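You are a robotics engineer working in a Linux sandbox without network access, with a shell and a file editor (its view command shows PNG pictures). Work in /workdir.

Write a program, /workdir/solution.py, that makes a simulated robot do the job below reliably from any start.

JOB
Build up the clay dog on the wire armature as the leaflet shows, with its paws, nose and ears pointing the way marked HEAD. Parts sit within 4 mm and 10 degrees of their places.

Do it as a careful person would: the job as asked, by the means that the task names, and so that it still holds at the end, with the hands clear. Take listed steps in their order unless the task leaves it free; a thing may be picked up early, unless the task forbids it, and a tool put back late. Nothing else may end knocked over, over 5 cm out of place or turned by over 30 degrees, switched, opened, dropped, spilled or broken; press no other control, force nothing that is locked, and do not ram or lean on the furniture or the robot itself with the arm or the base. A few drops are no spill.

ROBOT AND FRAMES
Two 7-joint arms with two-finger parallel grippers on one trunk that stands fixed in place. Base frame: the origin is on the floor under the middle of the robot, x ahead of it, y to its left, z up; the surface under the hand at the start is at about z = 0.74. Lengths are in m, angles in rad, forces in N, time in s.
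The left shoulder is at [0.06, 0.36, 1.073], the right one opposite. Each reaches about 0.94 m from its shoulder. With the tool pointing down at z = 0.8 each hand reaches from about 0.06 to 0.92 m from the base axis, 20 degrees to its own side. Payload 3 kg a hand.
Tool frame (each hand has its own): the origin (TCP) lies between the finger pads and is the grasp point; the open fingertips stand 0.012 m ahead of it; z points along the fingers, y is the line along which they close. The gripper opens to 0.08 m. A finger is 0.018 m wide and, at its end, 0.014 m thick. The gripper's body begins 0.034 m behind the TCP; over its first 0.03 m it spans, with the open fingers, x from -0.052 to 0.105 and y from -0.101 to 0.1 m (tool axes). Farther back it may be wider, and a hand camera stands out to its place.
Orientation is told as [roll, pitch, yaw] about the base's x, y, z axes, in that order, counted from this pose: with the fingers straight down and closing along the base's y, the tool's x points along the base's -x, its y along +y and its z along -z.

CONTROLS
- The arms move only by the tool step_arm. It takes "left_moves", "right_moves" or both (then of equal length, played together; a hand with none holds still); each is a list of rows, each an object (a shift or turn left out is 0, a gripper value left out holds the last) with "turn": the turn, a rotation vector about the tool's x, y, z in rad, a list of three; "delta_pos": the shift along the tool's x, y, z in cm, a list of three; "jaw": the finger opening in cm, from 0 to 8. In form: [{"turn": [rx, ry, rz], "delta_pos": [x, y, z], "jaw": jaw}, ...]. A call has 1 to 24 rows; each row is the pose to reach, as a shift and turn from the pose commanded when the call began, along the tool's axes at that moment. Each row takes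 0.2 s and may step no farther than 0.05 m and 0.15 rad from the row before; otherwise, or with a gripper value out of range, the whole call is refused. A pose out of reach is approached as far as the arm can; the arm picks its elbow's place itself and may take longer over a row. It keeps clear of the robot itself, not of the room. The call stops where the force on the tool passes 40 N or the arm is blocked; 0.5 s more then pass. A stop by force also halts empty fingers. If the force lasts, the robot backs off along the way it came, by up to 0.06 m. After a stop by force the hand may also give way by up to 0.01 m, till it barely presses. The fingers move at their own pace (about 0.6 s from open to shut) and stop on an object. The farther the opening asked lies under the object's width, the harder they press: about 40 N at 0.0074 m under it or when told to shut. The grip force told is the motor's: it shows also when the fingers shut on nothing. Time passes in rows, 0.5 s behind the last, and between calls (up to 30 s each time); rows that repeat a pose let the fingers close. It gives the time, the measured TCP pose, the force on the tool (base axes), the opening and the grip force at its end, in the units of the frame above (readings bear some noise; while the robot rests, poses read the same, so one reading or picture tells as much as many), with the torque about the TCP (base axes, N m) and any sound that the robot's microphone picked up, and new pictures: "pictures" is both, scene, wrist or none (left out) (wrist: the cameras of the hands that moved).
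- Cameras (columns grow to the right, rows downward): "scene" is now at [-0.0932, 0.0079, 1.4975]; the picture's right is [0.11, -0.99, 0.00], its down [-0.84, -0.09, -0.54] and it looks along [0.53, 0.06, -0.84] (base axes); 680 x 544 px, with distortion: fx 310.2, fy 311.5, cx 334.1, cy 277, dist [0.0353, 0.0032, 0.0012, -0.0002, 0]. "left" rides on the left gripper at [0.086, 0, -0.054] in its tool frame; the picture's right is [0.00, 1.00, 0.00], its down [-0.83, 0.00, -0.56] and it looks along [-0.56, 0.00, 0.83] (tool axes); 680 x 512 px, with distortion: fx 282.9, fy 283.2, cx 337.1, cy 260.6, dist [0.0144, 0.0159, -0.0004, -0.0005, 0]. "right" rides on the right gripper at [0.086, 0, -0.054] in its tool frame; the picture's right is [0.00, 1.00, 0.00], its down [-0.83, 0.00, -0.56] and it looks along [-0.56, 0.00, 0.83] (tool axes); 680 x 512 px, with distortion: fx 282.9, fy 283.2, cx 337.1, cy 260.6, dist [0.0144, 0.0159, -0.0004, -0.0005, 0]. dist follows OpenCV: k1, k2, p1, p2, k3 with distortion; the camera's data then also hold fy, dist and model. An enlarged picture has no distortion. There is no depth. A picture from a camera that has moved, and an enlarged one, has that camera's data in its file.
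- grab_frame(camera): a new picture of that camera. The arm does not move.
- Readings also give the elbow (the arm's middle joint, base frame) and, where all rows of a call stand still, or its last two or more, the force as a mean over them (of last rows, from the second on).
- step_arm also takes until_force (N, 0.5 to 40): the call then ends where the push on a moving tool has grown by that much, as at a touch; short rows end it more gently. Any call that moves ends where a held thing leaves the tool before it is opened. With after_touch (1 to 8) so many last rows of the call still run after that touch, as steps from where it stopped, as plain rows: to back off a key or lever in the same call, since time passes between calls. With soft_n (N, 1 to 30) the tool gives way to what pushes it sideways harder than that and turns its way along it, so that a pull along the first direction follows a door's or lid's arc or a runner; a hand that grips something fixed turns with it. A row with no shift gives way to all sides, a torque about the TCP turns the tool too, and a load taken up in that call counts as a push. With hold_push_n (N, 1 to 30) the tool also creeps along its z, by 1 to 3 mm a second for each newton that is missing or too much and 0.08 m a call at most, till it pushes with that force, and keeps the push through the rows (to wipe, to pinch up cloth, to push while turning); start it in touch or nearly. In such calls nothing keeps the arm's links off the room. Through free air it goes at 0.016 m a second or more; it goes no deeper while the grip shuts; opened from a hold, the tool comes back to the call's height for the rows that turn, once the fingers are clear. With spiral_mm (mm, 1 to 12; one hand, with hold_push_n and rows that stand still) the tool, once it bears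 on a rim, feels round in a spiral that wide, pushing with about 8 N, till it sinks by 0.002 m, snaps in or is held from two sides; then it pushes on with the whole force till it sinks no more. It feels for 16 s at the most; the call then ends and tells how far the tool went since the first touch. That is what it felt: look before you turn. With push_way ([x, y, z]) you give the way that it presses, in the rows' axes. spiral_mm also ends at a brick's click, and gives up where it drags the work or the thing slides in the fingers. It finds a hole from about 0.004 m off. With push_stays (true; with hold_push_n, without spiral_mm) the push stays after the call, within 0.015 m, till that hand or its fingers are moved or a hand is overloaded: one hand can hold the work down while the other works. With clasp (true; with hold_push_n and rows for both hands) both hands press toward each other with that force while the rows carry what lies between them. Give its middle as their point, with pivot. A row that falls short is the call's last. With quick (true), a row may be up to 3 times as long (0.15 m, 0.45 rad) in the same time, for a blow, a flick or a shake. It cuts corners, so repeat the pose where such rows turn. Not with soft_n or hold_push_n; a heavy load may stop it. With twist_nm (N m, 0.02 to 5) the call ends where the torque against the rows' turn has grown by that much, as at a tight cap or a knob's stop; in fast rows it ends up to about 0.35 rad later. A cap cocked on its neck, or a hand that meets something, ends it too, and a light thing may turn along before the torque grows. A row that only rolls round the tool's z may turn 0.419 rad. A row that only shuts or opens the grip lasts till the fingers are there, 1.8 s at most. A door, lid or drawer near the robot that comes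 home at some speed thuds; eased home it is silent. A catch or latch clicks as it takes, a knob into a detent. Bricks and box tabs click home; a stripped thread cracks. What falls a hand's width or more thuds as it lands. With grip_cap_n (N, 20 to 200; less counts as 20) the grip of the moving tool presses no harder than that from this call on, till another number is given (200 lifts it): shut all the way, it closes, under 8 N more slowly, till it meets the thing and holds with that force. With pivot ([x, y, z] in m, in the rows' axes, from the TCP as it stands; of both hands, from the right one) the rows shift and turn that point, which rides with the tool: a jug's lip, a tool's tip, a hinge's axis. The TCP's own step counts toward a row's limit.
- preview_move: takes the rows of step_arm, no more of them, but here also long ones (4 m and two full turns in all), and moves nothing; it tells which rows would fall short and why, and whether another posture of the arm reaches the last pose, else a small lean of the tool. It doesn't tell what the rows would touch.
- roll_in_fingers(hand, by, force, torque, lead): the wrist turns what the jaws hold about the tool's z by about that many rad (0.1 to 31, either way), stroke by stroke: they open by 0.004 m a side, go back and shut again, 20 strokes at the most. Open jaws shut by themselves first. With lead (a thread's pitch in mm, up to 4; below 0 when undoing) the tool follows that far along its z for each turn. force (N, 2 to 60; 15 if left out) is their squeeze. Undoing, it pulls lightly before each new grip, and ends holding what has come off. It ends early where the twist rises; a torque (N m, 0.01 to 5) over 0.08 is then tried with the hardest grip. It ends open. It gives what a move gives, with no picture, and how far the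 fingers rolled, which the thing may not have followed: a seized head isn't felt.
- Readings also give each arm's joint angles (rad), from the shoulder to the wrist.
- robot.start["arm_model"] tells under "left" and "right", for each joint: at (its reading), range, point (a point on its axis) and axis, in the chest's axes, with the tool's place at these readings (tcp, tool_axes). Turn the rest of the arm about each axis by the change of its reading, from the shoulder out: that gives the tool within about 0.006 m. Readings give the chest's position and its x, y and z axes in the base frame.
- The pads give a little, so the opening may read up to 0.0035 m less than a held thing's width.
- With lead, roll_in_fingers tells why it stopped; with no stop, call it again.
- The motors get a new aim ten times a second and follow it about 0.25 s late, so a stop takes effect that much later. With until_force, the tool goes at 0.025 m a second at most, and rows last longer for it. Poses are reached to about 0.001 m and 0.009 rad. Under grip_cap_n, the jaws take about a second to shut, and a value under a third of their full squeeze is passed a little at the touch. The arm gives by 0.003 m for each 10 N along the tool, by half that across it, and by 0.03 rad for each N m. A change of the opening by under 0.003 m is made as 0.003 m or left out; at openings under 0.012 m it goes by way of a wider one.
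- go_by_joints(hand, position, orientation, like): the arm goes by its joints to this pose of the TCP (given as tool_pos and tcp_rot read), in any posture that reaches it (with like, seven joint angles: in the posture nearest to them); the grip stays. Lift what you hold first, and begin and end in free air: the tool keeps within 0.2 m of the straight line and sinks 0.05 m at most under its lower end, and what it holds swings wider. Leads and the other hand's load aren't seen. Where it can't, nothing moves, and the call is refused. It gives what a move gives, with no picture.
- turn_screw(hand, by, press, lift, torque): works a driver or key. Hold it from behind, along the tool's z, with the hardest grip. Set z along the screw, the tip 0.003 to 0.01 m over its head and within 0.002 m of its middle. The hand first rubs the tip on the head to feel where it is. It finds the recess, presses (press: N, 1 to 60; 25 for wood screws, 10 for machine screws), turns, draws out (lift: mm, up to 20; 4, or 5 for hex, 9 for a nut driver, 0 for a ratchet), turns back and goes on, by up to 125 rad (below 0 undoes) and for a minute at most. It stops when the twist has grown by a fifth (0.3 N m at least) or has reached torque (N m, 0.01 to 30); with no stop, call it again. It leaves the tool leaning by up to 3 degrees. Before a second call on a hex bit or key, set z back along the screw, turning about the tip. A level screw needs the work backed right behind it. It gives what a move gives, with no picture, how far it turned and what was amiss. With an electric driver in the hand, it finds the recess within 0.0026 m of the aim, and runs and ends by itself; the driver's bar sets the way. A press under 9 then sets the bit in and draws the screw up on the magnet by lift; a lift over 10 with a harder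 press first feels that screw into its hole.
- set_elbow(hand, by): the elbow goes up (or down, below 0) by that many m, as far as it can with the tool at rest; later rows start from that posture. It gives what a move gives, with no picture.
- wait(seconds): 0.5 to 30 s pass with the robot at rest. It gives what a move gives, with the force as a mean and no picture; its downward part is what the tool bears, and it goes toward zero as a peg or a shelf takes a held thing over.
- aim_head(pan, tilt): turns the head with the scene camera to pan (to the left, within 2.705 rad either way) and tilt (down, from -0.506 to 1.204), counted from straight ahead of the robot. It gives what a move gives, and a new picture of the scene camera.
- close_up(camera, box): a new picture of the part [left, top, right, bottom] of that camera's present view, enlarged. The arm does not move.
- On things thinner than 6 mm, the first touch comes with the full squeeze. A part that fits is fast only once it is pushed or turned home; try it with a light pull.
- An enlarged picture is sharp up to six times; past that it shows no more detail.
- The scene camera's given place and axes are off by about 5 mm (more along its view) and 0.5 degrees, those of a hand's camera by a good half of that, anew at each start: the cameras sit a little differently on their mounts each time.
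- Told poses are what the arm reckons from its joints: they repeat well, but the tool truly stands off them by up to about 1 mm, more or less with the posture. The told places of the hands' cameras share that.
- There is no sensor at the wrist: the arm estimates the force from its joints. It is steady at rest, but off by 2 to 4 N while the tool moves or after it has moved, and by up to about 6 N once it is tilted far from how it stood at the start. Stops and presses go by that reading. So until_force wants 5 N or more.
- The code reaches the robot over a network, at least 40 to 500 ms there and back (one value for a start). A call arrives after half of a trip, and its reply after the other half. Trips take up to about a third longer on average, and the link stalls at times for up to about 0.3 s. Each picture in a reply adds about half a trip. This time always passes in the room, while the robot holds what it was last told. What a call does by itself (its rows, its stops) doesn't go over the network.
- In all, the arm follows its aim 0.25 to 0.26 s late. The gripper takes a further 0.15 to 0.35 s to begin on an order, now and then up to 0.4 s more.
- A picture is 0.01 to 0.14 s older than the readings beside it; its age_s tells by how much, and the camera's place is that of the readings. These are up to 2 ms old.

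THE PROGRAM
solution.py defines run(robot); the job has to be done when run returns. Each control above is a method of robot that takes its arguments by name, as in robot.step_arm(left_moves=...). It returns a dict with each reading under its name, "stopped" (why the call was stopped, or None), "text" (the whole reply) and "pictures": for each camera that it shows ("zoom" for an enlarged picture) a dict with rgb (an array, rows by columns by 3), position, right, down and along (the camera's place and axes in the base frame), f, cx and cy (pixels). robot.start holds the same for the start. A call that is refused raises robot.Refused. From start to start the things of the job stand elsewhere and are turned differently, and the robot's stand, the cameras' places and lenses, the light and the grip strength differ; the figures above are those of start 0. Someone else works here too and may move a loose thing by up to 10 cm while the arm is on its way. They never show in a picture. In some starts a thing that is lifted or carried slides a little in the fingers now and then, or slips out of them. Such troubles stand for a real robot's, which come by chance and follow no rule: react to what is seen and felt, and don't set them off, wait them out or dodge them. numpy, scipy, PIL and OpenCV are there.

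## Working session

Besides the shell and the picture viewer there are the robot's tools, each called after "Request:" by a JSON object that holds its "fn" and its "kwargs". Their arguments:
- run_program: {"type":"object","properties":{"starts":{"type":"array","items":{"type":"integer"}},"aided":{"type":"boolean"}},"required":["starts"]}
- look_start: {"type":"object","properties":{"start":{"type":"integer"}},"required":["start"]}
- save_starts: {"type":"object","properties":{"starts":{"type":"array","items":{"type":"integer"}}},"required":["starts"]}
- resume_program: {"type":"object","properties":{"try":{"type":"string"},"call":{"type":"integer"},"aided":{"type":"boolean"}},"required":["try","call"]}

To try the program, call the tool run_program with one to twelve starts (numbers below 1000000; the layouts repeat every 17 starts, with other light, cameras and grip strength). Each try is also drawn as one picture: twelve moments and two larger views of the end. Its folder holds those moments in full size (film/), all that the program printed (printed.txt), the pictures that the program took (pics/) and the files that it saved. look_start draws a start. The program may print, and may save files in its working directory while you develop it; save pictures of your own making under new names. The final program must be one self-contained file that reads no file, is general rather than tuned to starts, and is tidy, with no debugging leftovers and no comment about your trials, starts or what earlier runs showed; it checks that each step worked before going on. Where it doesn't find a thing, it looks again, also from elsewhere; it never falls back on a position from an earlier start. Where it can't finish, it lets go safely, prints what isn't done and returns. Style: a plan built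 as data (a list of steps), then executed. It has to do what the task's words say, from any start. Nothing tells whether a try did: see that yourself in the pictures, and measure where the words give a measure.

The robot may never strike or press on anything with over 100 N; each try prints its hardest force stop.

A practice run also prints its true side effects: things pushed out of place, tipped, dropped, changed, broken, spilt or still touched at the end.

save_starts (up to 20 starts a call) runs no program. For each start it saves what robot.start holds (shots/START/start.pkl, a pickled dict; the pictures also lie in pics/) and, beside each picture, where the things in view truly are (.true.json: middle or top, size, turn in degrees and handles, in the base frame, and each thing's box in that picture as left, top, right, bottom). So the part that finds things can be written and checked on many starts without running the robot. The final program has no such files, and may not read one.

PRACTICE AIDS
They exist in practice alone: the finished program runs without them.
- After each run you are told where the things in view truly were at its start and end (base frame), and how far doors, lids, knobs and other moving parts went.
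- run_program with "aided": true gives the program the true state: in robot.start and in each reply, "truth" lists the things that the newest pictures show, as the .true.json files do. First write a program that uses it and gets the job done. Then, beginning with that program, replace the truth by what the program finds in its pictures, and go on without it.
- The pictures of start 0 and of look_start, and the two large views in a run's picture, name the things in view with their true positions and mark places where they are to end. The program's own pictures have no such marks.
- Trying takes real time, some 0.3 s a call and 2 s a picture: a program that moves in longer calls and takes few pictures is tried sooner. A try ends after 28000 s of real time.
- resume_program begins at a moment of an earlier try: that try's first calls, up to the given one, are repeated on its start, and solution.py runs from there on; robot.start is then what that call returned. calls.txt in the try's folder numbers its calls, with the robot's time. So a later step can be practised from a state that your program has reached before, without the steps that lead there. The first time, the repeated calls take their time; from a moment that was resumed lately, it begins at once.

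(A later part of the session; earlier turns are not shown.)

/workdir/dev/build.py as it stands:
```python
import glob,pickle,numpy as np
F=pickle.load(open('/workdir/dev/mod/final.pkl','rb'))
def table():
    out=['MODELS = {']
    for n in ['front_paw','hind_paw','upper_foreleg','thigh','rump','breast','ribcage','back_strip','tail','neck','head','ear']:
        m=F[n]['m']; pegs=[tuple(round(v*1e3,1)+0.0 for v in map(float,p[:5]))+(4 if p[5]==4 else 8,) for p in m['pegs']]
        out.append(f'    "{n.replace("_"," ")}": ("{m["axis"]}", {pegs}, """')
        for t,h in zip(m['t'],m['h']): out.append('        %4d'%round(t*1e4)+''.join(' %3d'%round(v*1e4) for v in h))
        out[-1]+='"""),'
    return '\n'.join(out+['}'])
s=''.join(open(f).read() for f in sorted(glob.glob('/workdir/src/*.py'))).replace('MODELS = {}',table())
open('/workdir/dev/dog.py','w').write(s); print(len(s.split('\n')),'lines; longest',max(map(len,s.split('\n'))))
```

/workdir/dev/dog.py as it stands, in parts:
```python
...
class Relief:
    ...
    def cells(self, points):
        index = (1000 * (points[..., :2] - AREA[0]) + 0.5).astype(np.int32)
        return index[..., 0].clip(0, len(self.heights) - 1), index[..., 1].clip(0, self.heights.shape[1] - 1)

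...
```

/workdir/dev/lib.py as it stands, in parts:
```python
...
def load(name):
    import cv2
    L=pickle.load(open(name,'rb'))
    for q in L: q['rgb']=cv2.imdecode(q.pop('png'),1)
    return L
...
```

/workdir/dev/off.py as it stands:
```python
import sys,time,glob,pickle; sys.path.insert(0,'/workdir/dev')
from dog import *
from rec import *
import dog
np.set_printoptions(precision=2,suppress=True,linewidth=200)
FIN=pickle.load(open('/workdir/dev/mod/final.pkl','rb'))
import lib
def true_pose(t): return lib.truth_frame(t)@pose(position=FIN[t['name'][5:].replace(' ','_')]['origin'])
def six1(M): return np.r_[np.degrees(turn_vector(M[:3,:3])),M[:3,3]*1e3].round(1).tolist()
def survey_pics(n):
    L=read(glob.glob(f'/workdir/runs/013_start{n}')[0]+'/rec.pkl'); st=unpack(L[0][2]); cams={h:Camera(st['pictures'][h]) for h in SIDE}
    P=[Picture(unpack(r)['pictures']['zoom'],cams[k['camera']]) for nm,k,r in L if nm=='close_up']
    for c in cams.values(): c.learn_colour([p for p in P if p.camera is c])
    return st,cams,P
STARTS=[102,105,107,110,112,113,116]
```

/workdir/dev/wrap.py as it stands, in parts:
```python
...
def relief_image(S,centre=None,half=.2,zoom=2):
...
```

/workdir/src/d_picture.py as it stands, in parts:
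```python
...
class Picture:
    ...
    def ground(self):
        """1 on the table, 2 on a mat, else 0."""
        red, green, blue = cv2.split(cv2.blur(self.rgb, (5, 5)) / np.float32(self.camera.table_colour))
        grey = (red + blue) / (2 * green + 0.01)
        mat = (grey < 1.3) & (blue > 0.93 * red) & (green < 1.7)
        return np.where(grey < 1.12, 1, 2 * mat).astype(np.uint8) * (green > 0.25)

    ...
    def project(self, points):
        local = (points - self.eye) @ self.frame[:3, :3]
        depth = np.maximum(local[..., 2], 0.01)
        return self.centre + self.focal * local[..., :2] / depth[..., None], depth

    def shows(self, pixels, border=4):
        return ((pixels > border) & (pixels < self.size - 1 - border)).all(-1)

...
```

```bash
cd /workdir/dev; cat p1.py; cat r1.py; cat p2.py; ls /tmp/*.pkl; export OMP_NUM_THREADS=1 OPENBLAS_NUM_THREADS=1; python3 build.py; (timeout 500 python3 p1.py 107 105 102 > /tmp/p1a.txt 2>&1 &) ; (timeout 500 python3 p1.py 110 112 113 116 > /tmp/p1b.txt 2>&1 &); sleep 1; cat ../runs/014_start112/log.txt | cut -c1-220 | head -150
```

```text
from off import *
def desc(m):
    out=''
    for pl in (m.start,m.goal):
        R=pl.frame[:3,:3]@m.grip[:3,:3]; c,o,d=pl.judge(m.grip[:3,:3],m.grip[None,:3,3],np.array([m.width]))[:,0]
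        out+=' | (%.2f %.2f) up%3.0f tilt%+3.0f roll%+3.0f az%4.0f c%.1f drop%.0f'%(*pl.frame[:2,3],np.degrees(np.arccos(pl.frame[2,2].clip(-1,1))),np.degrees(np.arctan2(R[2,0],-R[2,2])),np.degrees(np.arcsin(R[2,1])),np.degrees(np.arctan2(-R[0,1],R[1,1])),c,d*1e3)
    return '%.1f %s w%.0f'%(m.cost,m.hand[0],m.width*1e3)+out
if __name__=='__main__':
  for n in sys.argv[1:]:
    S,st=pickle.load(open(f'/tmp/scene{n}.pkl','rb')); print(n)
    B=Builder.__new__(Builder); B.scene=S; B.shunned=[]; B.body=type('b',(),dict(arms={h:Arm(st,h) for h in SIDE}))
    for step in PLAN:
      seats=B.seats(step); entry=(step.peg_top-step.seats[0][2])/1e3
      for k in range(8):
        t=time.process_time()
        try: m=B.choose([p for p in S.loose if p.shape.name==step.part],seats,entry)
        except Trouble as e: print(' !!',e,time.process_time()-t); break
        o=[s for s in seats if s is not m.goal.frame]; seated=len(o)<len(seats); seats=o; t=time.process_time()-t
        if not seated or m.cost>7 or t>12 or k>len(step.seats)-1: print(' %-13s %s %4.1fs'%(m.goal.shape.name,'seat ' if seated else 'STAGE',t),desc(m),flush=True)
        S.loose=[p for p in S.loose if p.frame is not m.start.frame]; (S.built if seated else S.loose).append(Part(m.goal.shape,m.goal.frame))
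        if not seats: break
    print(' cpu',time.process_time())
from wrap import *
np.set_printoptions(precision=2)
L=read(sys.argv[1]+'/rec.pkl')
for a in sys.argv[2:]:
  lo,hi=(map(int,a.split('-')) if '-' in a else (int(a),)*2)
  for n in range(lo,hi+1):
    nm,k,r=L[n]; h=k.get('hand') or k.get('camera') or ('left' if 'left_moves' in k else 'right')
    ks={a:(np.array(b) if a in('position','like') else '%d rows last %s'%(len(b),np.array(b[-1].get('delta_pos',0))) if 'moves' in a else b) for a,b in k.items() if a!='orientation'}
    print(n,nm,ks)
    if isinstance(r,str): print('    REFUSED',r); continue
    if h+'_tool_pos' in r: print('    ',np.array(r[h+'_tool_pos']),np.array(r[h+'_joint angles']),'F',np.array(r[h+'_wrist_force']),'w',r[h+'_grip_width'],r[h+'_grip_force'],[l[:260] for l in r['text'].split('\n') if not l.startswith(('left_','right_','time','chest','head','truth'))][:3])
from wrap import *
np.set_printoptions(precision=2)
def why(B,a,b,lean=5):
    arms=B.body.arms; leans=a.awkwardness(TOOL_AXES)+b.awkwardness(TOOL_AXES); c=np.zeros(6); out=[]
    for j in np.flatnonzero(leans<lean):
        P,W,C=contacts(a.shape,j)
        if not len(P): continue
        k=np.argsort(C)[:150]; P,W,C=P[k],W[k],C[k]
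        ja,jb=a.judge(TOOL_AXES[j],P,W)[0],b.judge(TOOL_AXES[j],P,W)[0]; c+=[1,len(P),np.isfinite(ja).sum(),np.isfinite(jb).sum(),np.isfinite(ja+jb).sum(),0]
        if np.isfinite(ja+jb).any():
            q=np.argmin(ja+jb+C); out.append((leans[j]+C[q]+ja[q]+jb[q],j,P[q],W[q],C[q])); c[5]+=1
    print('axes, grips, free pick, free seat, both',c)
    for t,j,P,W,C in sorted(out,key=lambda o:o[0])[:10]:
        g=pose(TOOL_AXES[j],P); s=''
        for arm in arms.values():
            for pl in (a,b):
                q,st=arm.best((pl.frame@g)[None]); s+=' [%.1f t%d c%d %.1f]'%(st[0],pl.relief.touches(*arm.balls(q))[0],arm.cramped(q)[0],pl.postures(arm,g[None])[1][0])
        print(desc(Move(t,g,W,0,a,b,'-')),'C%.1f'%C,s)
if __name__=='__main__':
    (n,name,z),g=state(sys.argv[1],int(sys.argv[2])); B=thaw(z,g); S=B.scene; step=[s for s in PLAN if s.part==name][0]
    for p in S.loose:
        if p.shape.name==name:
            a=Place(p.shape,p.frame,S.relief(p)); print(name,p.centre,'covered',a.covered())
            for seat in B.seats(step): why(B,a,Place(p.shape,seat,S.relief(),min(.02,(step.peg_top-step.seats[0][2])/3e3)))
/tmp/scene102.pkl
/tmp/scene105.pkl
/tmp/scene107.pkl
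/tmp/scene110.pkl
/tmp/scene112.pkl
/tmp/scene113.pkl
/tmp/scene116.pkl
1747 lines; longest 161
175 272s c14 armature [0.0, 0.0, -0.0, -0.7, -549.8, 768.0] {'left': array([ 0.3, -0. , -0. ]), 'right': array([-0.5,  0. ,  0. ])} 17
175 272s c14 ATTEMPT front paw
208 338s c26 move front paw seat 4.2 l w16 | (0.337 0.156) up  0 tilt+45 roll -0 az -39 c0.0 drop0 | (0.564 0.054) up  0 tilt+45 roll +0 az  45 c0.3 drop1
216 366s c26 grasp 15.8 15.0 [-0.0, -0.3, -0.2, 0.0, -0.3, -0.9]
228 388s c26 measure front paw left [-0.1, 0.2, -0.8, -0.6, 0.1, -1.0] 0.92
232 402s c26  hover [-0.1, 0.2, -0.1, -0.2, 0.0, 0.1]
233 404s c26  peck 9.8 None [1.6, -1.5, 2.7]
235 410s c26  down 0 [0.1, 0.1, -0.4, 0.7, 0.2, -1.3] None [2.5, 1.9, 5.3]
255 446s c26 inspect front paw [0.0, -0.1, 4.4, 0.0, 0.1, 0.4] 0.67
255 446s c26 ATTEMPT front paw
271 474s c30 move front paw seat 8.2 r w17 | (0.358 0.308) up  0 tilt+45 roll -0 az -61 c0.0 drop0 | (0.535 0.054) up  0 tilt+45 roll +0 az 172 c2.6 drop11
279 496s c30 grasp 17.3 16.6 [-0.2, -0.2, 0.2, -0.2, 0.3, 0.1]
291 518s c30 measure front paw right [0.3, -0.9, -1.2, 1.1, 0.4, -0.5] 0.88
295 526s c30  hover [0.0, -0.1, 0.5, 0.2, -0.5, -0.4]
296 529s c30  peck 10.0 None [3.6, 3.3, -1.3]
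298 535s c30  down 10 [-0.1, 0.0, -0.2, -0.3, 0.3, 0.4] None [1.8, 3.1, 1.0]
318 566s c30 inspect front paw [0.0, 0.0, 9.4, 0.5, -0.6, 0.6] 0.72
326 587s c32 grasp 16.4 15.4 [-0.1, 0.1, -0.0, 0.3, -0.4, 0.3]
347 622s c32 inspect front paw [-0.0, 0.0, 5.1, 0.3, 0.4, -0.0] 0.71
355 644s c34 grasp 16.4 15.5 [0.0, -0.1, 0.1, -0.6, 0.1, 0.5]
376 678s c34 inspect front paw [0.1, -0.1, 1.9, 0.1, -0.2, -0.0] 0.73
376 678s c34 ATTEMPT hind paw
408 730s c40 move hind paw seat 4.0 r w25 | (0.480 -0.325) up  0 tilt+45 roll -0 az -19 c0.0 drop0 | (0.564 -0.069) up  0 tilt+45 roll +0 az  -0 c0.0 drop0
416 753s c40 grasp 25.1 24.0 [-0.2, 0.1, -0.1, 0.3, 0.0, -0.2]
428 775s c40 measure hind paw right [-1.0, 0.4, 0.2, -0.4, -0.8, -0.9] 0.88
432 787s c40  hover [-0.1, -0.2, -0.1, -0.2, 0.5, 0.5]
433 789s c40  peck 9.0 None [0.6, -0.7, -1.7]
435 796s c40  down 2 [0.2, -0.1, 0.3, 0.2, -0.7, -0.0] None [0.8, -2.5, -2.0]
455 829s c40 inspect hind paw [-0.1, -0.0, 1.6, -0.5, -0.3, 0.6] 0.67
455 829s c40 ATTEMPT hind paw
471 854s c43 move hind paw seat 6.0 l w25 | (0.363 -0.193) up  0 tilt+45 roll -0 az-175 c0.0 drop0 | (0.535 -0.069) up  0 tilt+45 roll +0 az 180 c0.0 drop0
479 875s c43 grasp 25.1 24.0 [-0.1, -0.5, 0.5, -0.1, -0.3, -0.1]
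491 897s c43 measure hind paw left [-0.5, -0.6, -0.1, 0.3, -0.8, -0.8] 0.91
495 909s c43  hover [-0.1, -0.0, -0.2, -0.8, 0.7, -0.5]
496 911s c43  peck 9.0 None [0.6, 1.1, -0.7]
498 918s c43  down 0 [-0.1, 0.1, -0.2, 1.3, -0.0, -0.8] None [1.3, 1.3, 3.2]
518 952s c44 inspect hind paw [0.3, -0.2, -0.6, -0.4, 0.1, 0.5] 0.71
518 952s c44 ATTEMPT upper foreleg
550 1001s c50 move upper foreleg seat 3.3 l w31 | (0.343 -0.063) up  0 tilt+15 roll +0 az -98 c0.0 drop0 | (0.564 0.054) up  0 tilt+15 roll +0 az   7 c1.2 drop5
558 1025s c50 grasp 31.4 29.9 [0.3, 0.2, 0.0, 0.3, 0.2, 0.6]
570 1048s c50 measure upper foreleg left [-0.1, -0.8, 0.2, 0.5, 0.2, 0.6] 0.97
574 1061s c51  hover [0.2, 0.2, -0.3, 0.1, -0.7, 0.7]
575 1063s c51  peck 8.7 None [1.5, -0.6, 0.3]
576 1067s c51  down 6 [-0.0, -0.2, -0.0, -0.6, 0.4, -0.4] None [1.7, -0.2, -0.1]
596 1100s c51 inspect upper foreleg [-0.0, -0.1, 0.1, -0.3, -0.2, 0.6] 0.83
596 1100s c51 ATTEMPT upper foreleg
612 1123s c53 move upper foreleg seat 4.4 l w31 | (0.649 0.365) up  0 tilt-15 roll +0 az -76 c0.0 drop0 | (0.535 0.054) up  0 tilt-15 roll +0 az   7 c1.9 drop5
619 1140s c53 grasp 31.4 29.9 [-0.2, -0.2, 0.1, 0.6, 0.3, 0.2]
631 1162s c53 measure upper foreleg left [0.1, -0.0, -0.2, -0.3, 0.7, 0.6] 0.97
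635 1170s c54  hover [0.0, 0.1, 0.2, 0.4, 0.1, 0.7]
636 1172s c54  peck 8.7 None [1.6, 1.2, -0.5]
637 1176s c54  down 6 [-0.1, 0.1, -0.2, -0.6, -0.0, -0.5] None [-0.1, 1.6, -0.2]
657 1208s c54 inspect upper foreleg [-0.2, -0.2, -0.2, -0.3, 0.4, 0.8] 0.82
657 1208s c54 ATTEMPT thigh
689 1263s c58 move thigh seat 3.2 r w41 | (0.598 -0.403) up  0 tilt -0 roll -0 az -31 c0.0 drop0 | (0.535 -0.069) up  0 tilt +0 roll +0 az 180 c0.4 drop2
696 1284s c58 grasp 41.0 39.4 [-0.1, 0.1, 0.2, 0.1, -0.2, 0.5]
708 1307s c58 measure thigh right [0.2, 0.6, 0.8, -0.1, -0.2, -0.0] 0.95
712 1315s c59  hover [-0.0, -0.0, 0.3, 0.0, 0.1, -0.6]
713 1317s c59  peck 9.3 None [1.4, -0.6, -2.0]
714 1321s c59  down 2 [-0.1, -0.0, -0.1, -0.3, 0.2, 0.2] None [1.4, -1.3, -1.8]
734 1357s c59 inspect thigh [0.1, 0.1, -0.6, -0.6, -0.1, 0.6] 0.78
734 1357s c59 ATTEMPT thigh
750 1382s c61 move thigh seat 3.2 l w41 | (0.414 -0.126) up  0 tilt -0 roll -0 az -73 c0.0 drop0 | (0.564 -0.069) up  0 tilt +0 roll +0 az 180 c0.4 drop2
758 1403s c61 grasp 41.0 39.4 [-0.1, -0.2, -0.1, 0.2, -0.5, 0.3]
770 1425s c61 measure thigh left [0.0, 1.6, 0.3, -1.0, -0.4, 0.2] 0.95
774 1434s c61  hover [0.2, -0.1, 0.1, -0.4, 0.3, 0.2]
775 1436s c61  peck 8.8 None [0.9, 0.3, 0.6]
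776 1440s c61  down 2 [0.0, -0.0, 0.1, 0.2, -0.2, -0.2] None [0.9, 2.0, 0.5]
796 1472s c62 inspect thigh [0.2, 0.2, 0.2, -0.8, -0.0, 0.5] 0.7
796 1472s c62 ATTEMPT rump
812 1497s c64 move rump seat 2.5 r w55 | (0.554 -0.281) up  0 tilt+15 roll +0 az  88 c0.0 drop0 | (0.550 -0.069) up  0 tilt+15 roll +0 az  -0 c0.0 drop0
820 1516s c64 grasp 55.1 54.7 [0.1, 0.0, 0.0, -0.1, -0.1, -0.1]
832 1538s c64 measure rump right [-0.1, -0.1, 0.0, 0.1, -0.1, -1.2] 0.82
836 1547s c64  hover [-0.1, 0.3, 0.1, 0.7, 0.3, 1.0]
837 1549s c64  peck 8.5 None [1.8, -1.6, -2.4]
838 1551s c64  down 0 [0.1, 0.1, 0.1, 0.0, 0.4, -2.1] None [0.2, -2.8, 1.1]
858 1583s c65 inspect rump [0.7, -0.6, -1.0, 0.3, 0.5, 1.0] 0.66
858 1583s c65 ATTEMPT breast
874 1608s c69 move breast seat 3.8 r w51 | (0.435 0.064) up  0 tilt+30 roll +0 az 127 c0.0 drop0 | (0.550 0.054) up  0 tilt+30 roll +0 az -83 c0.0 drop0
881 1626s c69 grasp 51.1 50.9 [-0.1, 0.2, 0.2, 0.7, -0.8, 0.2]
893 1648s c69 measure breast right [0.4, -0.2, -0.2, -0.7, 0.0, -0.7] 0.74
897 1657s c69  hover [0.1, -0.1, 0.0, -0.2, 0.5, -0.1]
898 1659s c69  peck 9.2 None [1.7, -1.2, -3.1]
899 1661s c69  down 0 [-0.3, -0.1, -0.1, 0.7, 0.6, -1.2] None [0.4, -1.5, 0.2]
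919 1694s c69 inspect breast [-0.1, 0.0, 0.1, -0.0, -0.6, 0.5] 0.7
919 1694s c69 ATTEMPT ribcage
935 1721s c71 move ribcage seat 1.2 r w48 | (0.651 -0.208) up  1 tilt -1 roll -1 az -43 c0.0 drop0 | (0.550 0.001) up  0 tilt +0 roll +0 az  90 c0.0 drop0
942 1739s c72 grasp 47.8 47.2 [0.2, 0.2, 0.0, -0.2, -0.1, -0.1]
954 1760s c72 measure ribcage right [1.2, 0.6, -0.3, -0.7, 0.8, -0.7] 0.95
958 1770s c72  hover [-0.4, -0.0, 0.2, 0.4, -0.2, -0.0]
959 1772s c72  peck 9.6 None [1.7, 0.8, -2.6]
960 1774s c72  down 0 [-0.0, 0.0, -0.4, -0.1, -0.6, -1.2] None [0.9, -1.5, -0.3]
980 1808s c72 inspect ribcage [-0.1, -1.6, 0.7, 0.7, -0.7, 0.5] 0.58
980 1808s c72 ATTEMPT back strip
996 1836s c74 move back strip seat 4.9 r w27 | (0.718 -0.317) up  1 tilt+30 roll +1 az 133 c0.0 drop0 | (0.550 -0.015) up  0 tilt+30 roll +0 az -82 c0.0 drop0
1003 1853s c75 grasp 27.5 25.6 [0.2, 0.2, 0.1, 0.0, -0.1, 0.5]
1015 1875s c75 measure back strip right [0.6, -0.0, 6.2, 0.9, 1.1, 0.0] 0.91
1019 1884s c75  hover [-0.0, -0.4, 0.4, -0.5, 0.1, 0.2]
1020 1886s c75  peck 8.0 None [0.8, -0.6, -0.8]
1040 1920s c75 inspect back strip [-5.8, 0.6, 0.2, 0.3, -0.4, 0.2] 0.62
1040 1920s c75 ATTEMPT tail
1056 1946s c77 move tail seat 1.8 r w11 | (0.650 -0.133) up  0 tilt+15 roll +0 az -56 c0.0 drop0 | (0.550 -0.081) up  0 tilt+15 roll +0 az  89 c0.0 drop0
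1063 1963s c77 grasp 11.1 11.0 [0.1, 0.0, -0.3, -0.1, -0.2, 0.2]
1075 1984s c77 measure tail right [-0.2, 0.0, -0.2, -0.4, -0.1, -0.0] 0.97
1079 1994s c77  hover [-0.1, 0.0, 0.2, 0.3, -0.7, 0.9]
1080 1996s c77  peck 8.4 None [-0.6, -0.2, -2.3]
1081 1998s c77  down 0 [0.1, 0.0, 0.2, 0.5, 0.6, -0.7] None [0.7, 0.9, 3.4]
1101 2030s c78 inspect tail [0.3, 0.2, -1.3, -0.5, 0.1, -0.0] 0.82
1101 2030s c78 ATTEMPT neck
1117 2060s c80 move neck seat 1.8 l w33 | (0.510 0.327) up  0 tilt+15 roll +0 az  85 c0.0 drop0 | (0.550 0.062) up  0 tilt+15 roll +0 az -97 c0.0 drop0
1125 2081s c80 grasp 33.2 32.3 [-0.3, 0.0, -0.1, 0.0, -0.0, -0.0]
1137 2103s c80 measure neck left [0.8, -0.2, 0.3, -1.0, 0.1, -0.3] 0.95
1141 2113s c80  hover [-0.0, 0.1, -0.2, 0.3, 0.1, 0.0]
1142 2115s c80  peck 8.8 None [0.5, 2.7, -0.6]
1143 2117s c80  down 0 [-0.1, -0.1, -0.1, 0.0, -0.1, -0.9] None [0.4, 3.0, 1.2]
1163 2149s c80 inspect neck [0.2, 0.1, -0.7, -0.6, 0.5, -0.0] 0.8
1163 2149s c80 ATTEMPT head
1179 2175s c83 move head seat 1.5 r w36 | (0.354 0.102) up  0 tilt -0 roll -0 az-130 c0.0 drop0 | (0.550 0.073) up  0 tilt +0 roll +0 az  89 c0.0 drop0
1187 2197s c83 grasp 36.1 35.2 [0.1, 0.1, -0.1, 0.2, 0.6, 0.1]
1199 2217s c83 measure head right [0.0, -0.1, -0.6, -0.0, -0.0, -0.5] 0.9
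1203 2228s c83  hover [-0.0, 0.4, -0.2, 0.1, 0.3, 0.3]
1204 2230s c83  peck 8.5 None [1.2, -1.2, -1.9]
1205 2231s c83  down 0 [0.1, -0.1, -0.2, -0.1, 0.0, -0.3] None [2.2, 0.3, -0.5]
1225 2262s c84 inspect head [-0.2, 0.3, -0.4, 0.8, 0.0, -0.3] 0.76
1225 2262s c84 ATTEMPT ear
1257 2313s c87 move ear seat 1.8 l w15 | (0.501 0.376) up  0 tilt+15 roll -0 az  48 c0.0 drop0 | (0.539 0.071) up  0 tilt+15 roll +0 az -61 c0.0 drop0
1264 2333s c87 grasp 14.6 13.4 [-0.3, -0.2, 0.0, 0.4, 0.2, -0.3]
1276 2356s c87 measure ear left [-0.3, 0.6, 1.6, -1.1, -0.5, -0.3] 0.99
1280 2367s c87  hover [-0.0, 0.0, -0.2, 0.4, -0.4, -0.5]
1281 2369s c87  peck 8.8 None [0.3, 1.5, 1.3]
1282 2370s c87  down 0 [0.2, -0.1, 0.2, -0.5, 0.7, -1.0] None [-0.1, 1.0, 2.0]
1302 2402s c87 inspect ear [0.0, 0.6, -1.1, -0.2, 0.1, -0.0] 0.85
1302 2402s c87 ATTEMPT ear
1318 2428s c89 move ear seat 6.6 l w10 | (0.688 0.200) up  0 tilt-15 roll +0 az -30 c0.0 drop0 | (0.560 0.070) up  0 tilt-15 roll +0 az  51 c0.7 drop0
1322 2439s c89   STOP step_arm stopped in row 2 (left hand): the arm was blocked (forearm on something outside); the commanded pose is now th 
1322 2439s c89 PRINT Trying again, as the left hand did not get there: stopped in row 2 (left hand): the arm was blocked (forearm on something outside); the commanded pose is now the measured one.
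1322 2439s c89 ATTEMPT ear
1339 2467s c90 move ear seat 8.5 l w11 | (0.688 0.200) up  0 tilt+15 roll -0 az-135 c0.0 drop0 | (0.560 0.070) up  0 tilt+15 roll +0 az -54 c2.2 drop0
1344 2479s c90   STOP step_arm stopped in row 2 (left hand): the arm was blocked (forearm on something outside); the commanded pose is now th 
1344 2479s c90 PRINT Trying again, as the left hand did not get there: stopped in row 2 (left hand): the arm was blocked (forearm on something outside); the commanded pose is now the measured one.
1344 2479s c90 ATTEMPT ear
1361 2508s c92 move ear seat 8.5 l w11 | (0.688 0.200) up  0 tilt-15 roll +0 az  44 c0.0 drop0 | (0.560 0.070) up  0 tilt-15 roll +0 az 126 c0.7 drop0
1366 2520s c92   STOP step_arm stopped in row 2 (left hand): the arm was blocked (forearm on something outside); the commanded pose is now th 
1366 2520s c92 PRINT Trying again, as the left hand did not get there: stopped in row 2 (left hand): the arm was blocked (forearm on something outside); the commanded pose is now the measured one.
1366 2520s c92 ATTEMPT ear
1383 2551s c96 move ear stage 1.7 l w15 | (0.688 0.200) up  1 tilt -0 roll +1 az   6 c0.0 drop0 | (0.401 -0.105) up  0 tilt +0 roll +0 az   6 c0.0 drop0
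1388 2566s c96   STOP step_arm stopped in row 3 (left hand): the arm was blocked (forearm on something outside); the commanded pose is now th 
1388 2566s c96 PRINT Trying again, as the left hand did not get there: stopped in row 3 (left hand): the arm was blocked (forearm on something outside); the commanded pose is now the measured one.
1388 2566s c96 ATTEMPT ear
1405 2596s c99 move ear stage 5.7 l w15 | (0.688 0.200) up  0 tilt+30 roll -0 az-173 c0.0 drop0 | (0.401 -0.105) up  0 tilt+30 roll +0 az-173 c0.0 drop0
```

```bash
cd /workdir/dev; sed -n 151,200p ../runs/014_start112/log.txt | cut -c1-220; sleep 200; cat /tmp/p1a.txt /tmp/p1b.txt
```

```text
1413 2619s c100 grasp 14.7 13.4 [0.1, -0.4, -0.1, 0.0, -0.1, -0.5]
1425 2640s c100 measure ear left [-0.3, 0.1, -1.7, 0.4, -0.2, -0.4] 0.99
1429 2652s c100  hover [0.1, -0.4, 0.0, -1.6, 0.0, -0.1]
1430 2654s c100   STOP step_arm stopped in row 3 (left hand): the force on the tool changed by as much as was asked; the commanded pose now li 
1430 2654s c100  peck -0.6 stopped in row 3 (left hand): the force  [1.2, 2.3, -1.1]
1434 2661s c100 ATTEMPT ear
1450 2686s c101 move ear seat 1.7 l w15 | (0.402 -0.106) up  0 tilt +0 roll -0 az-120 c0.0 drop0 | (0.560 0.070) up  0 tilt +0 roll +0 az -39 c0.0 drop0
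1458 2707s c101 grasp 14.9 13.9 [0.2, 0.4, -0.1, -0.1, 0.5, 0.5]
1470 2729s c102 measure ear left [-0.8, -0.2, 0.6, 0.9, 0.8, 0.0] 0.98
1474 2739s c102  hover [0.1, 0.2, -0.2, 0.1, -0.1, -0.6]
1475 2741s c102  peck 9.0 None [2.4, -0.1, 1.7]
1476 2742s c102  down 0 [-0.2, -0.3, -0.2, 0.1, -0.1, -0.7] None [0.5, 0.3, 3.1]
1496 2773s c102 inspect ear [-0.4, 0.4, 6.4, -0.5, 0.2, 0.0] 0.83
1504 2790s c103 grasp 14.9 13.9 [0.0, 0.1, -0.3, 0.0, -0.1, -0.5]
1525 2822s c103 inspect ear [1.0, -0.0, -8.4, -0.7, 0.2, 0.0] 0.83
1533 2840s c104 grasp 15.5 14.6 [0.5, 0.1, -0.1, -0.1, 0.3, -0.2]
1554 2871s c105 inspect ear [-0.3, 0.2, 9.6, 0.1, -0.7, 0.0] 0.79
1562 2890s c106 grasp 14.8 14.1 [0.1, 0.3, 0.2, 0.3, -0.3, -0.2]
1583 2921s c106 inspect ear [0.4, 0.0, -7.8, 0.2, -0.3, -0.1] 0.81
1583 2921s c106 PRINT The dog is built.
107
 front paw     STAGE  8.1s 7.0 l w17 | (0.69 0.17) up  0 tilt-15 roll-15 az -21 c0.0 drop0 | (0.58 -0.18) up  0 tilt-15 roll-15 az -21 c0.0 drop0
 front paw     seat   1.8s 4.5 r w17 | (0.58 -0.18) up  0 tilt+45 roll +0 az  24 c0.0 drop0 | (0.54 0.16) up  0 tilt+45 roll +0 az 165 c0.0 drop0
 hind paw      STAGE  6.9s 2.2 l w25 | (0.39 -0.26) up 91 tilt +1 roll +2 az-173 c0.0 drop0 | (0.56 -0.18) up 90 tilt +0 roll +1 az   7 c0.0 drop0
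 hind paw      seat   0.3s 6.7 r w25 | (0.56 -0.18) up 90 tilt-30 roll -1 az-173 c0.0 drop0 | (0.54 0.03) up  0 tilt+60 roll +0 az 180 c0.0 drop0
 !! no grip was found on the thigh 2.9473942269999966
 cpu 53.001095919
105
 hind paw      STAGE 10.4s 1.7 r w25 | (0.44 -0.17) up  0 tilt+15 roll +0 az  65 c0.0 drop0 | (0.40 0.08) up  0 tilt+15 roll +0 az  65 c0.0 drop0
 hind paw      seat   3.0s 8.1 r w16 | (0.40 0.08) up  0 tilt+30 roll +0 az 170 c0.0 drop0 | (0.56 -0.12) up  0 tilt+30 roll +0 az -75 c2.5 drop10
 !! no grip was found on the ear 3.6901617259999995
 cpu 116.255505752
102
 hind paw      STAGE 15.8s 2.7 r w15 | (0.29 -0.27) up  0 tilt+30 roll +0 az  42 c0.0 drop0 | (0.36 0.41) up  0 tilt+30 roll +0 az-138 c0.0 drop0
 hind paw      seat   2.0s 5.1 l w25 | (0.36 0.41) up  0 tilt+45 roll +0 az -41 c0.0 drop0 | (0.49 -0.07) up  0 tilt+45 roll +0 az-180 c0.0 drop0
 ribcage       STAGE  7.4s 7.1 l w60 | (0.39 -0.14) up 66 tilt+47 roll +5 az 176 c0.0 drop0 | (0.33 0.09) up 85 tilt-28 roll -5 az 177 c0.0 drop0
 ribcage       seat   0.4s 7.8 l w46 | (0.33 0.09) up 85 tilt+55 roll +1 az  57 c0.0 drop0 | (0.50 0.00) up  0 tilt-30 roll +0 az -90 c1.7 drop7
 ear           STAGE  4.4s 6.2 l w15 | (0.39 0.35) up100 tilt-19 roll -9 az 179 c0.0 drop0 | (0.37 -0.30) up 98 tilt-22 roll +7 az  -1 c0.0 drop0
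 ear           seat   1.4s 11.6 r w14 | (0.37 -0.30) up 98 tilt+53 roll +7 az  -1 c0.0 drop0 | (0.49 0.07) up  0 tilt-45 roll +0 az -22 c1.4 drop3
 cpu 190.97987273
110
 front paw     STAGE 22.3s 4.2 l w16 | (0.31 0.39) up  0 tilt+45 roll -0 az  12 c0.0 drop0 | (0.65 0.01) up  0 tilt+45 roll +0 az 102 c0.0 drop0
 front paw     STAGE 52.0s 7.7 r w17 | (0.34 0.00) up  0 tilt+30 roll-15 az -24 c0.0 drop0 | (0.35 -0.44) up  0 tilt+30 roll-15 az -69 c0.0 drop0
 front paw     seat  13.5s 12.9 r w17 | (0.35 -0.44) up  0 tilt+30 roll+15 az -39 c0.0 drop0 | (0.49 0.11) up  0 tilt+30 roll+15 az 105 c4.3 drop17
 hind paw      STAGE 11.5s 1.4 r w15 | (0.48 -0.39) up  0 tilt+15 roll +0 az -23 c0.0 drop0 | (0.39 -0.29) up  0 tilt+15 roll +0 az -23 c0.0 drop0
 hind paw      seat   2.7s 8.3 l w25 | (0.39 -0.29) up  0 tilt+45 roll +0 az  67 c0.0 drop0 | (0.49 -0.02) up  0 tilt+45 roll +0 az 172 c1.8 drop7
 ribcage       seat   6.7s 8.9 r w61 | (0.38 -0.07) up  1 tilt+14 roll+15 az  -8 c0.0 drop0 | (0.50 0.05) up  0 tilt+15 roll+15 az  60 c0.6 drop2
 head          STAGE 11.8s 5.8 l w37 | (0.49 0.45) up 95 tilt -8 roll-18 az   2 c0.0 drop0 | (0.39 -0.26) up 61 tilt-25 roll+11 az-179 c0.0 drop0
 head          seat   0.6s 7.3 r w69 | (0.39 -0.26) up 61 tilt-31 roll +1 az  64 c0.0 drop0 | (0.50 0.12) up  0 tilt+30 roll +0 az-165 c0.0 drop0
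```

```bash
cd /workdir/dev; cat off.py; cat > p4.py <<'E'
from off import *
import wrap
for n in sys.argv[1:]:
    S,st=pickle.load(open(f'/tmp/scene{n}.pkl','rb'))
    im=wrap.relief_image(S,None,zoom=1)
    for p in S.loose:
        i,j=S.ground.cells(p.centre); cv2.putText(im,p.shape.name[:6],(int(im.shape[1]-j)-20,int(im.shape[0]-i)-15),0,.4,(255,255,255),1)
    cv2.imwrite(f'/workdir/v/rel{n}.png',im)
    for p in S.loose: print(n,p.shape.name,p.centre.round(3),'up',np.degrees(np.arccos(p.frame[2,2].clip(-1,1))).round(),round(p.match,2))
E
python3 p4.py 107 105 | grep -E "thigh|ear|strip"; ls ../shots/5/ ../shots/5/pics
```

```text
import sys,time,glob,pickle; sys.path.insert(0,'/workdir/dev')
from dog import *
from rec import *
import dog
np.set_printoptions(precision=2,suppress=True,linewidth=200)
FIN=pickle.load(open('/workdir/dev/mod/final.pkl','rb'))
import lib
def true_pose(t): return lib.truth_frame(t)@pose(position=FIN[t['name'][5:].replace(' ','_')]['origin'])
def six1(M): return np.r_[np.degrees(turn_vector(M[:3,:3])),M[:3,3]*1e3].round(1).tolist()
def survey_pics(n):
    L=read(glob.glob(f'/workdir/runs/013_start{n}')[0]+'/rec.pkl'); st=unpack(L[0][2]); cams={h:Camera(st['pictures'][h]) for h in SIDE}
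    P=[Picture(unpack(r)['pictures']['zoom'],cams[k['camera']]) for nm,k,r in L if nm=='close_up']
    for c in cams.values(): c.learn_colour([p for p in P if p.camera is c])
    return st,cams,P
STARTS=[102,105,107,110,112,113,116]
107 back strip [ 0.7 -0.3  0.8] up 3.0 0.86
107 thigh [ 0.4 -0.2  0.8] up 82.0 0.87
107 thigh [ 0.8 -0.2  0.8] up 180.0 0.85
107 ear [0.6 0.5 0.8] up 1.0 0.83
107 ear [0.5 0.2 0.8] up 0.0 0.87
105 back strip [ 0.7 -0.3  0.7] up 2.0 0.83
105 thigh [ 0.7 -0.1  0.8] up 0.0 0.89
105 thigh [ 0.4 -0.4  0.8] up 0.0 0.86
105 ear [0.4 0.2 0.7] up 101.0 0.82
105 ear [0.6 0.2 0.8] up 1.0 0.94
../shots/5/:
pics
start.pkl

../shots/5/pics:
000_left.json
000_left.png
000_left.true.json
000_right.json
000_right.png
000_right.true.json
000_scene.json
000_scene.png
000_scene.true.json
```

View /workdir/v/rel107.png

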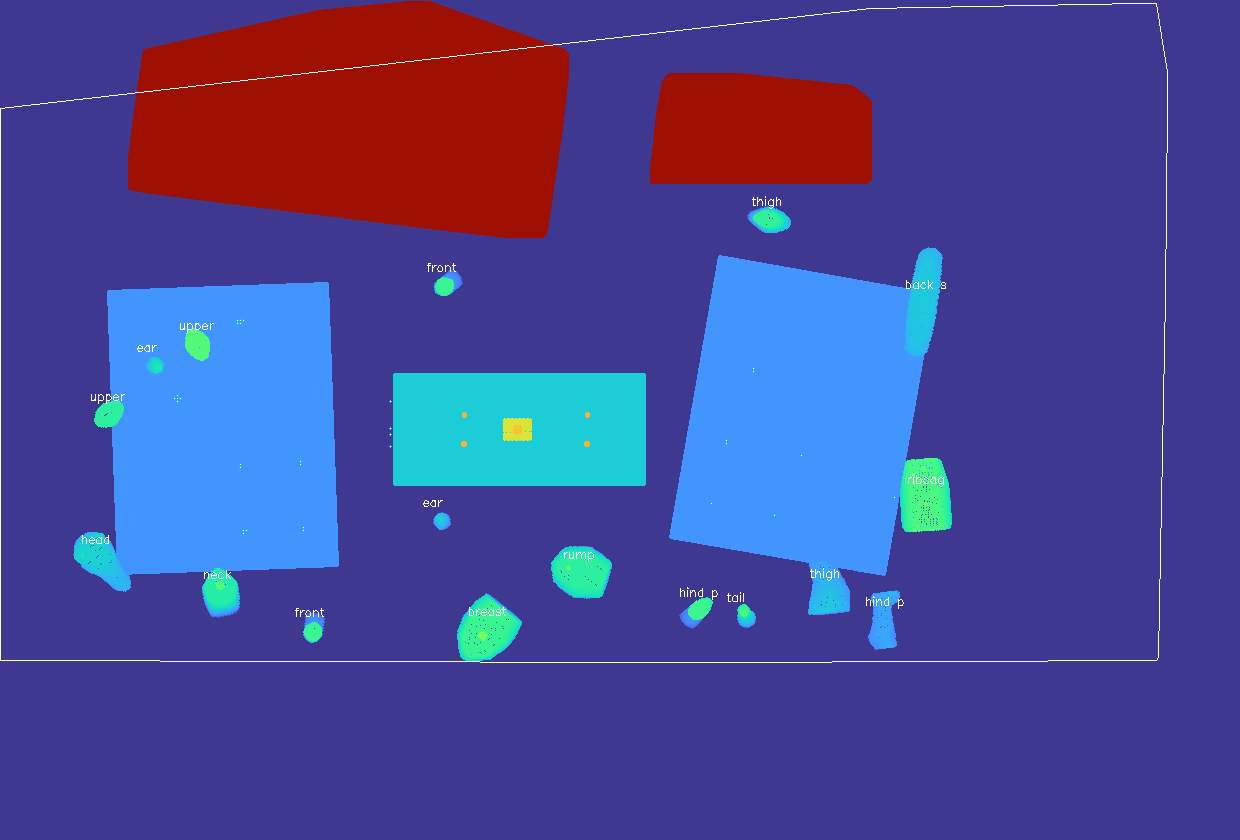

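```bash
cd /workdir; python3 -c "
import cv2,json
a=cv2.imread('shots/5/pics/000_scene.png'); cv2.imwrite('v/a.png',cv2.resize(a[40:340,100:600],None,fx=2.4,fy=2.4,interpolation=cv2.INTER_CUBIC))
for t in json.load(open('shots/5/pics/000_scene.true.json')):
    if not isinstance(t,dict) or not t['name'].startswith('clay'): print(t)
" 2>&1 | cut -c1-400; cat /tmp/p1b.txt | tail -n +10; head -c 600 shots/5/pics/000_scene.true.json
```

```text
time_s
things
 !! no grip was found on the ear 6.905539916999999
 cpu 167.813251709
112
 ear           STAGE  6.7s 7.6 l w10 | (0.69 0.20) up  0 tilt+15 roll -0 az 148 c0.0 drop0 | (0.40 -0.13) up  0 tilt+15 roll +0 az 148 c0.0 drop0
 ear           seat   1.2s 1.7 l w15 | (0.40 -0.13) up  0 tilt +0 roll +0 az-115 c0.0 drop0 | (0.56 0.07) up  0 tilt +0 roll +0 az -38 c0.0 drop0
{"time_s": 0.0, "things": [{"name": "clay front paw", "centre": [0.696, 0.171, 0.766], "size": [0.028, 0.019, 0.052], "yaw": 130.0, "tilt": 0, "foot_top_z": [0.74, 0.792], "box": [327, 224, 334, 237]}, {"name": "clay front paw", "centre": [0.351, 0.305, 0.766], "size": [0.028, 0.019, 0.052], "yaw": 171.0, "tilt": 0, "foot_top_z": [0.74, 0.792], "box": [261, 294, 272, 308]}, {"name": "clay hind paw", "centre": [0.368, -0.078, 0.767], "size": [0.035, 0.019, 0.054], "yaw": -47.0, "tilt": 0, "foot_top_z": [0.74, 0.794], "box": [385, 309, 397, 325]}, {"name": "clay hind paw", "centre": [0.36, -0.26
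```

View /workdir/v/a.png

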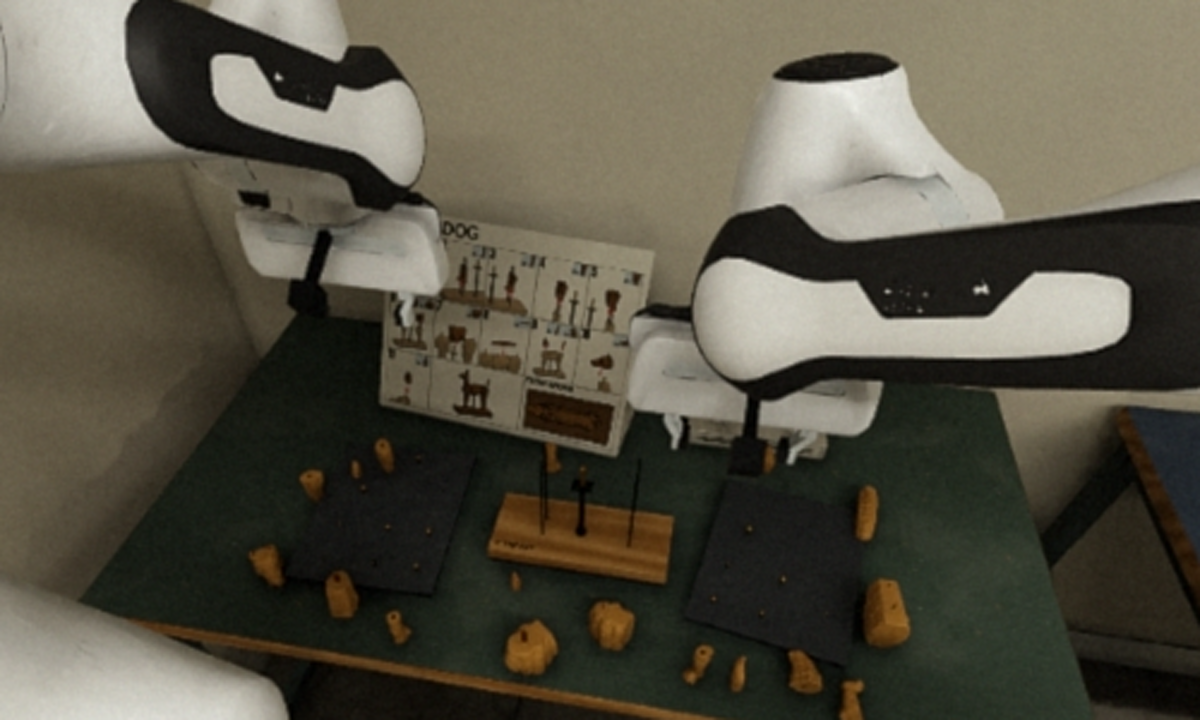

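```bash
cd /workdir/dev; cat > t9.py <<'E'
from off import *
import json
for t in json.load(open('/workdir/shots/5/pics/000_scene.true.json'))['things']:
    if not t['name'].startswith('clay') or 'thigh' in t['name']: print(t)
st,cams,P=survey_pics(107)
tg=np.array([.8,-.15,.8])
sc=[(p.focal/p.project(tg)[1] if p.shows(p.project(tg)[0],120) else 0) for p in P]
ims=[P[i].rgb for i in np.argsort(sc)[::-1][:4]]
ims=[cv2.resize(i,(680,450)) for i in ims]
cv2.imwrite('/workdir/v/a.png',np.vstack([np.hstack(ims[:2]),np.hstack(ims[2:])])[...,::-1])
E
python3 t9.py
```

```text
{'name': 'clay thigh', 'centre': [0.76, -0.149, 0.765], 'size': [0.042, 0.025, 0.05], 'yaw': 80.0, 'tilt': 180, 'foot_top_z': [0.74, 0.79], 'box': [417, 224, 423, 237]}
{'name': 'clay thigh', 'centre': [0.392, -0.208, 0.75], 'size': [0.042, 0.025, 0.05], 'yaw': 94.0, 'tilt': 82, 'foot_top_z': [0.731, 0.77], 'box': [428, 311, 443, 329]}
```

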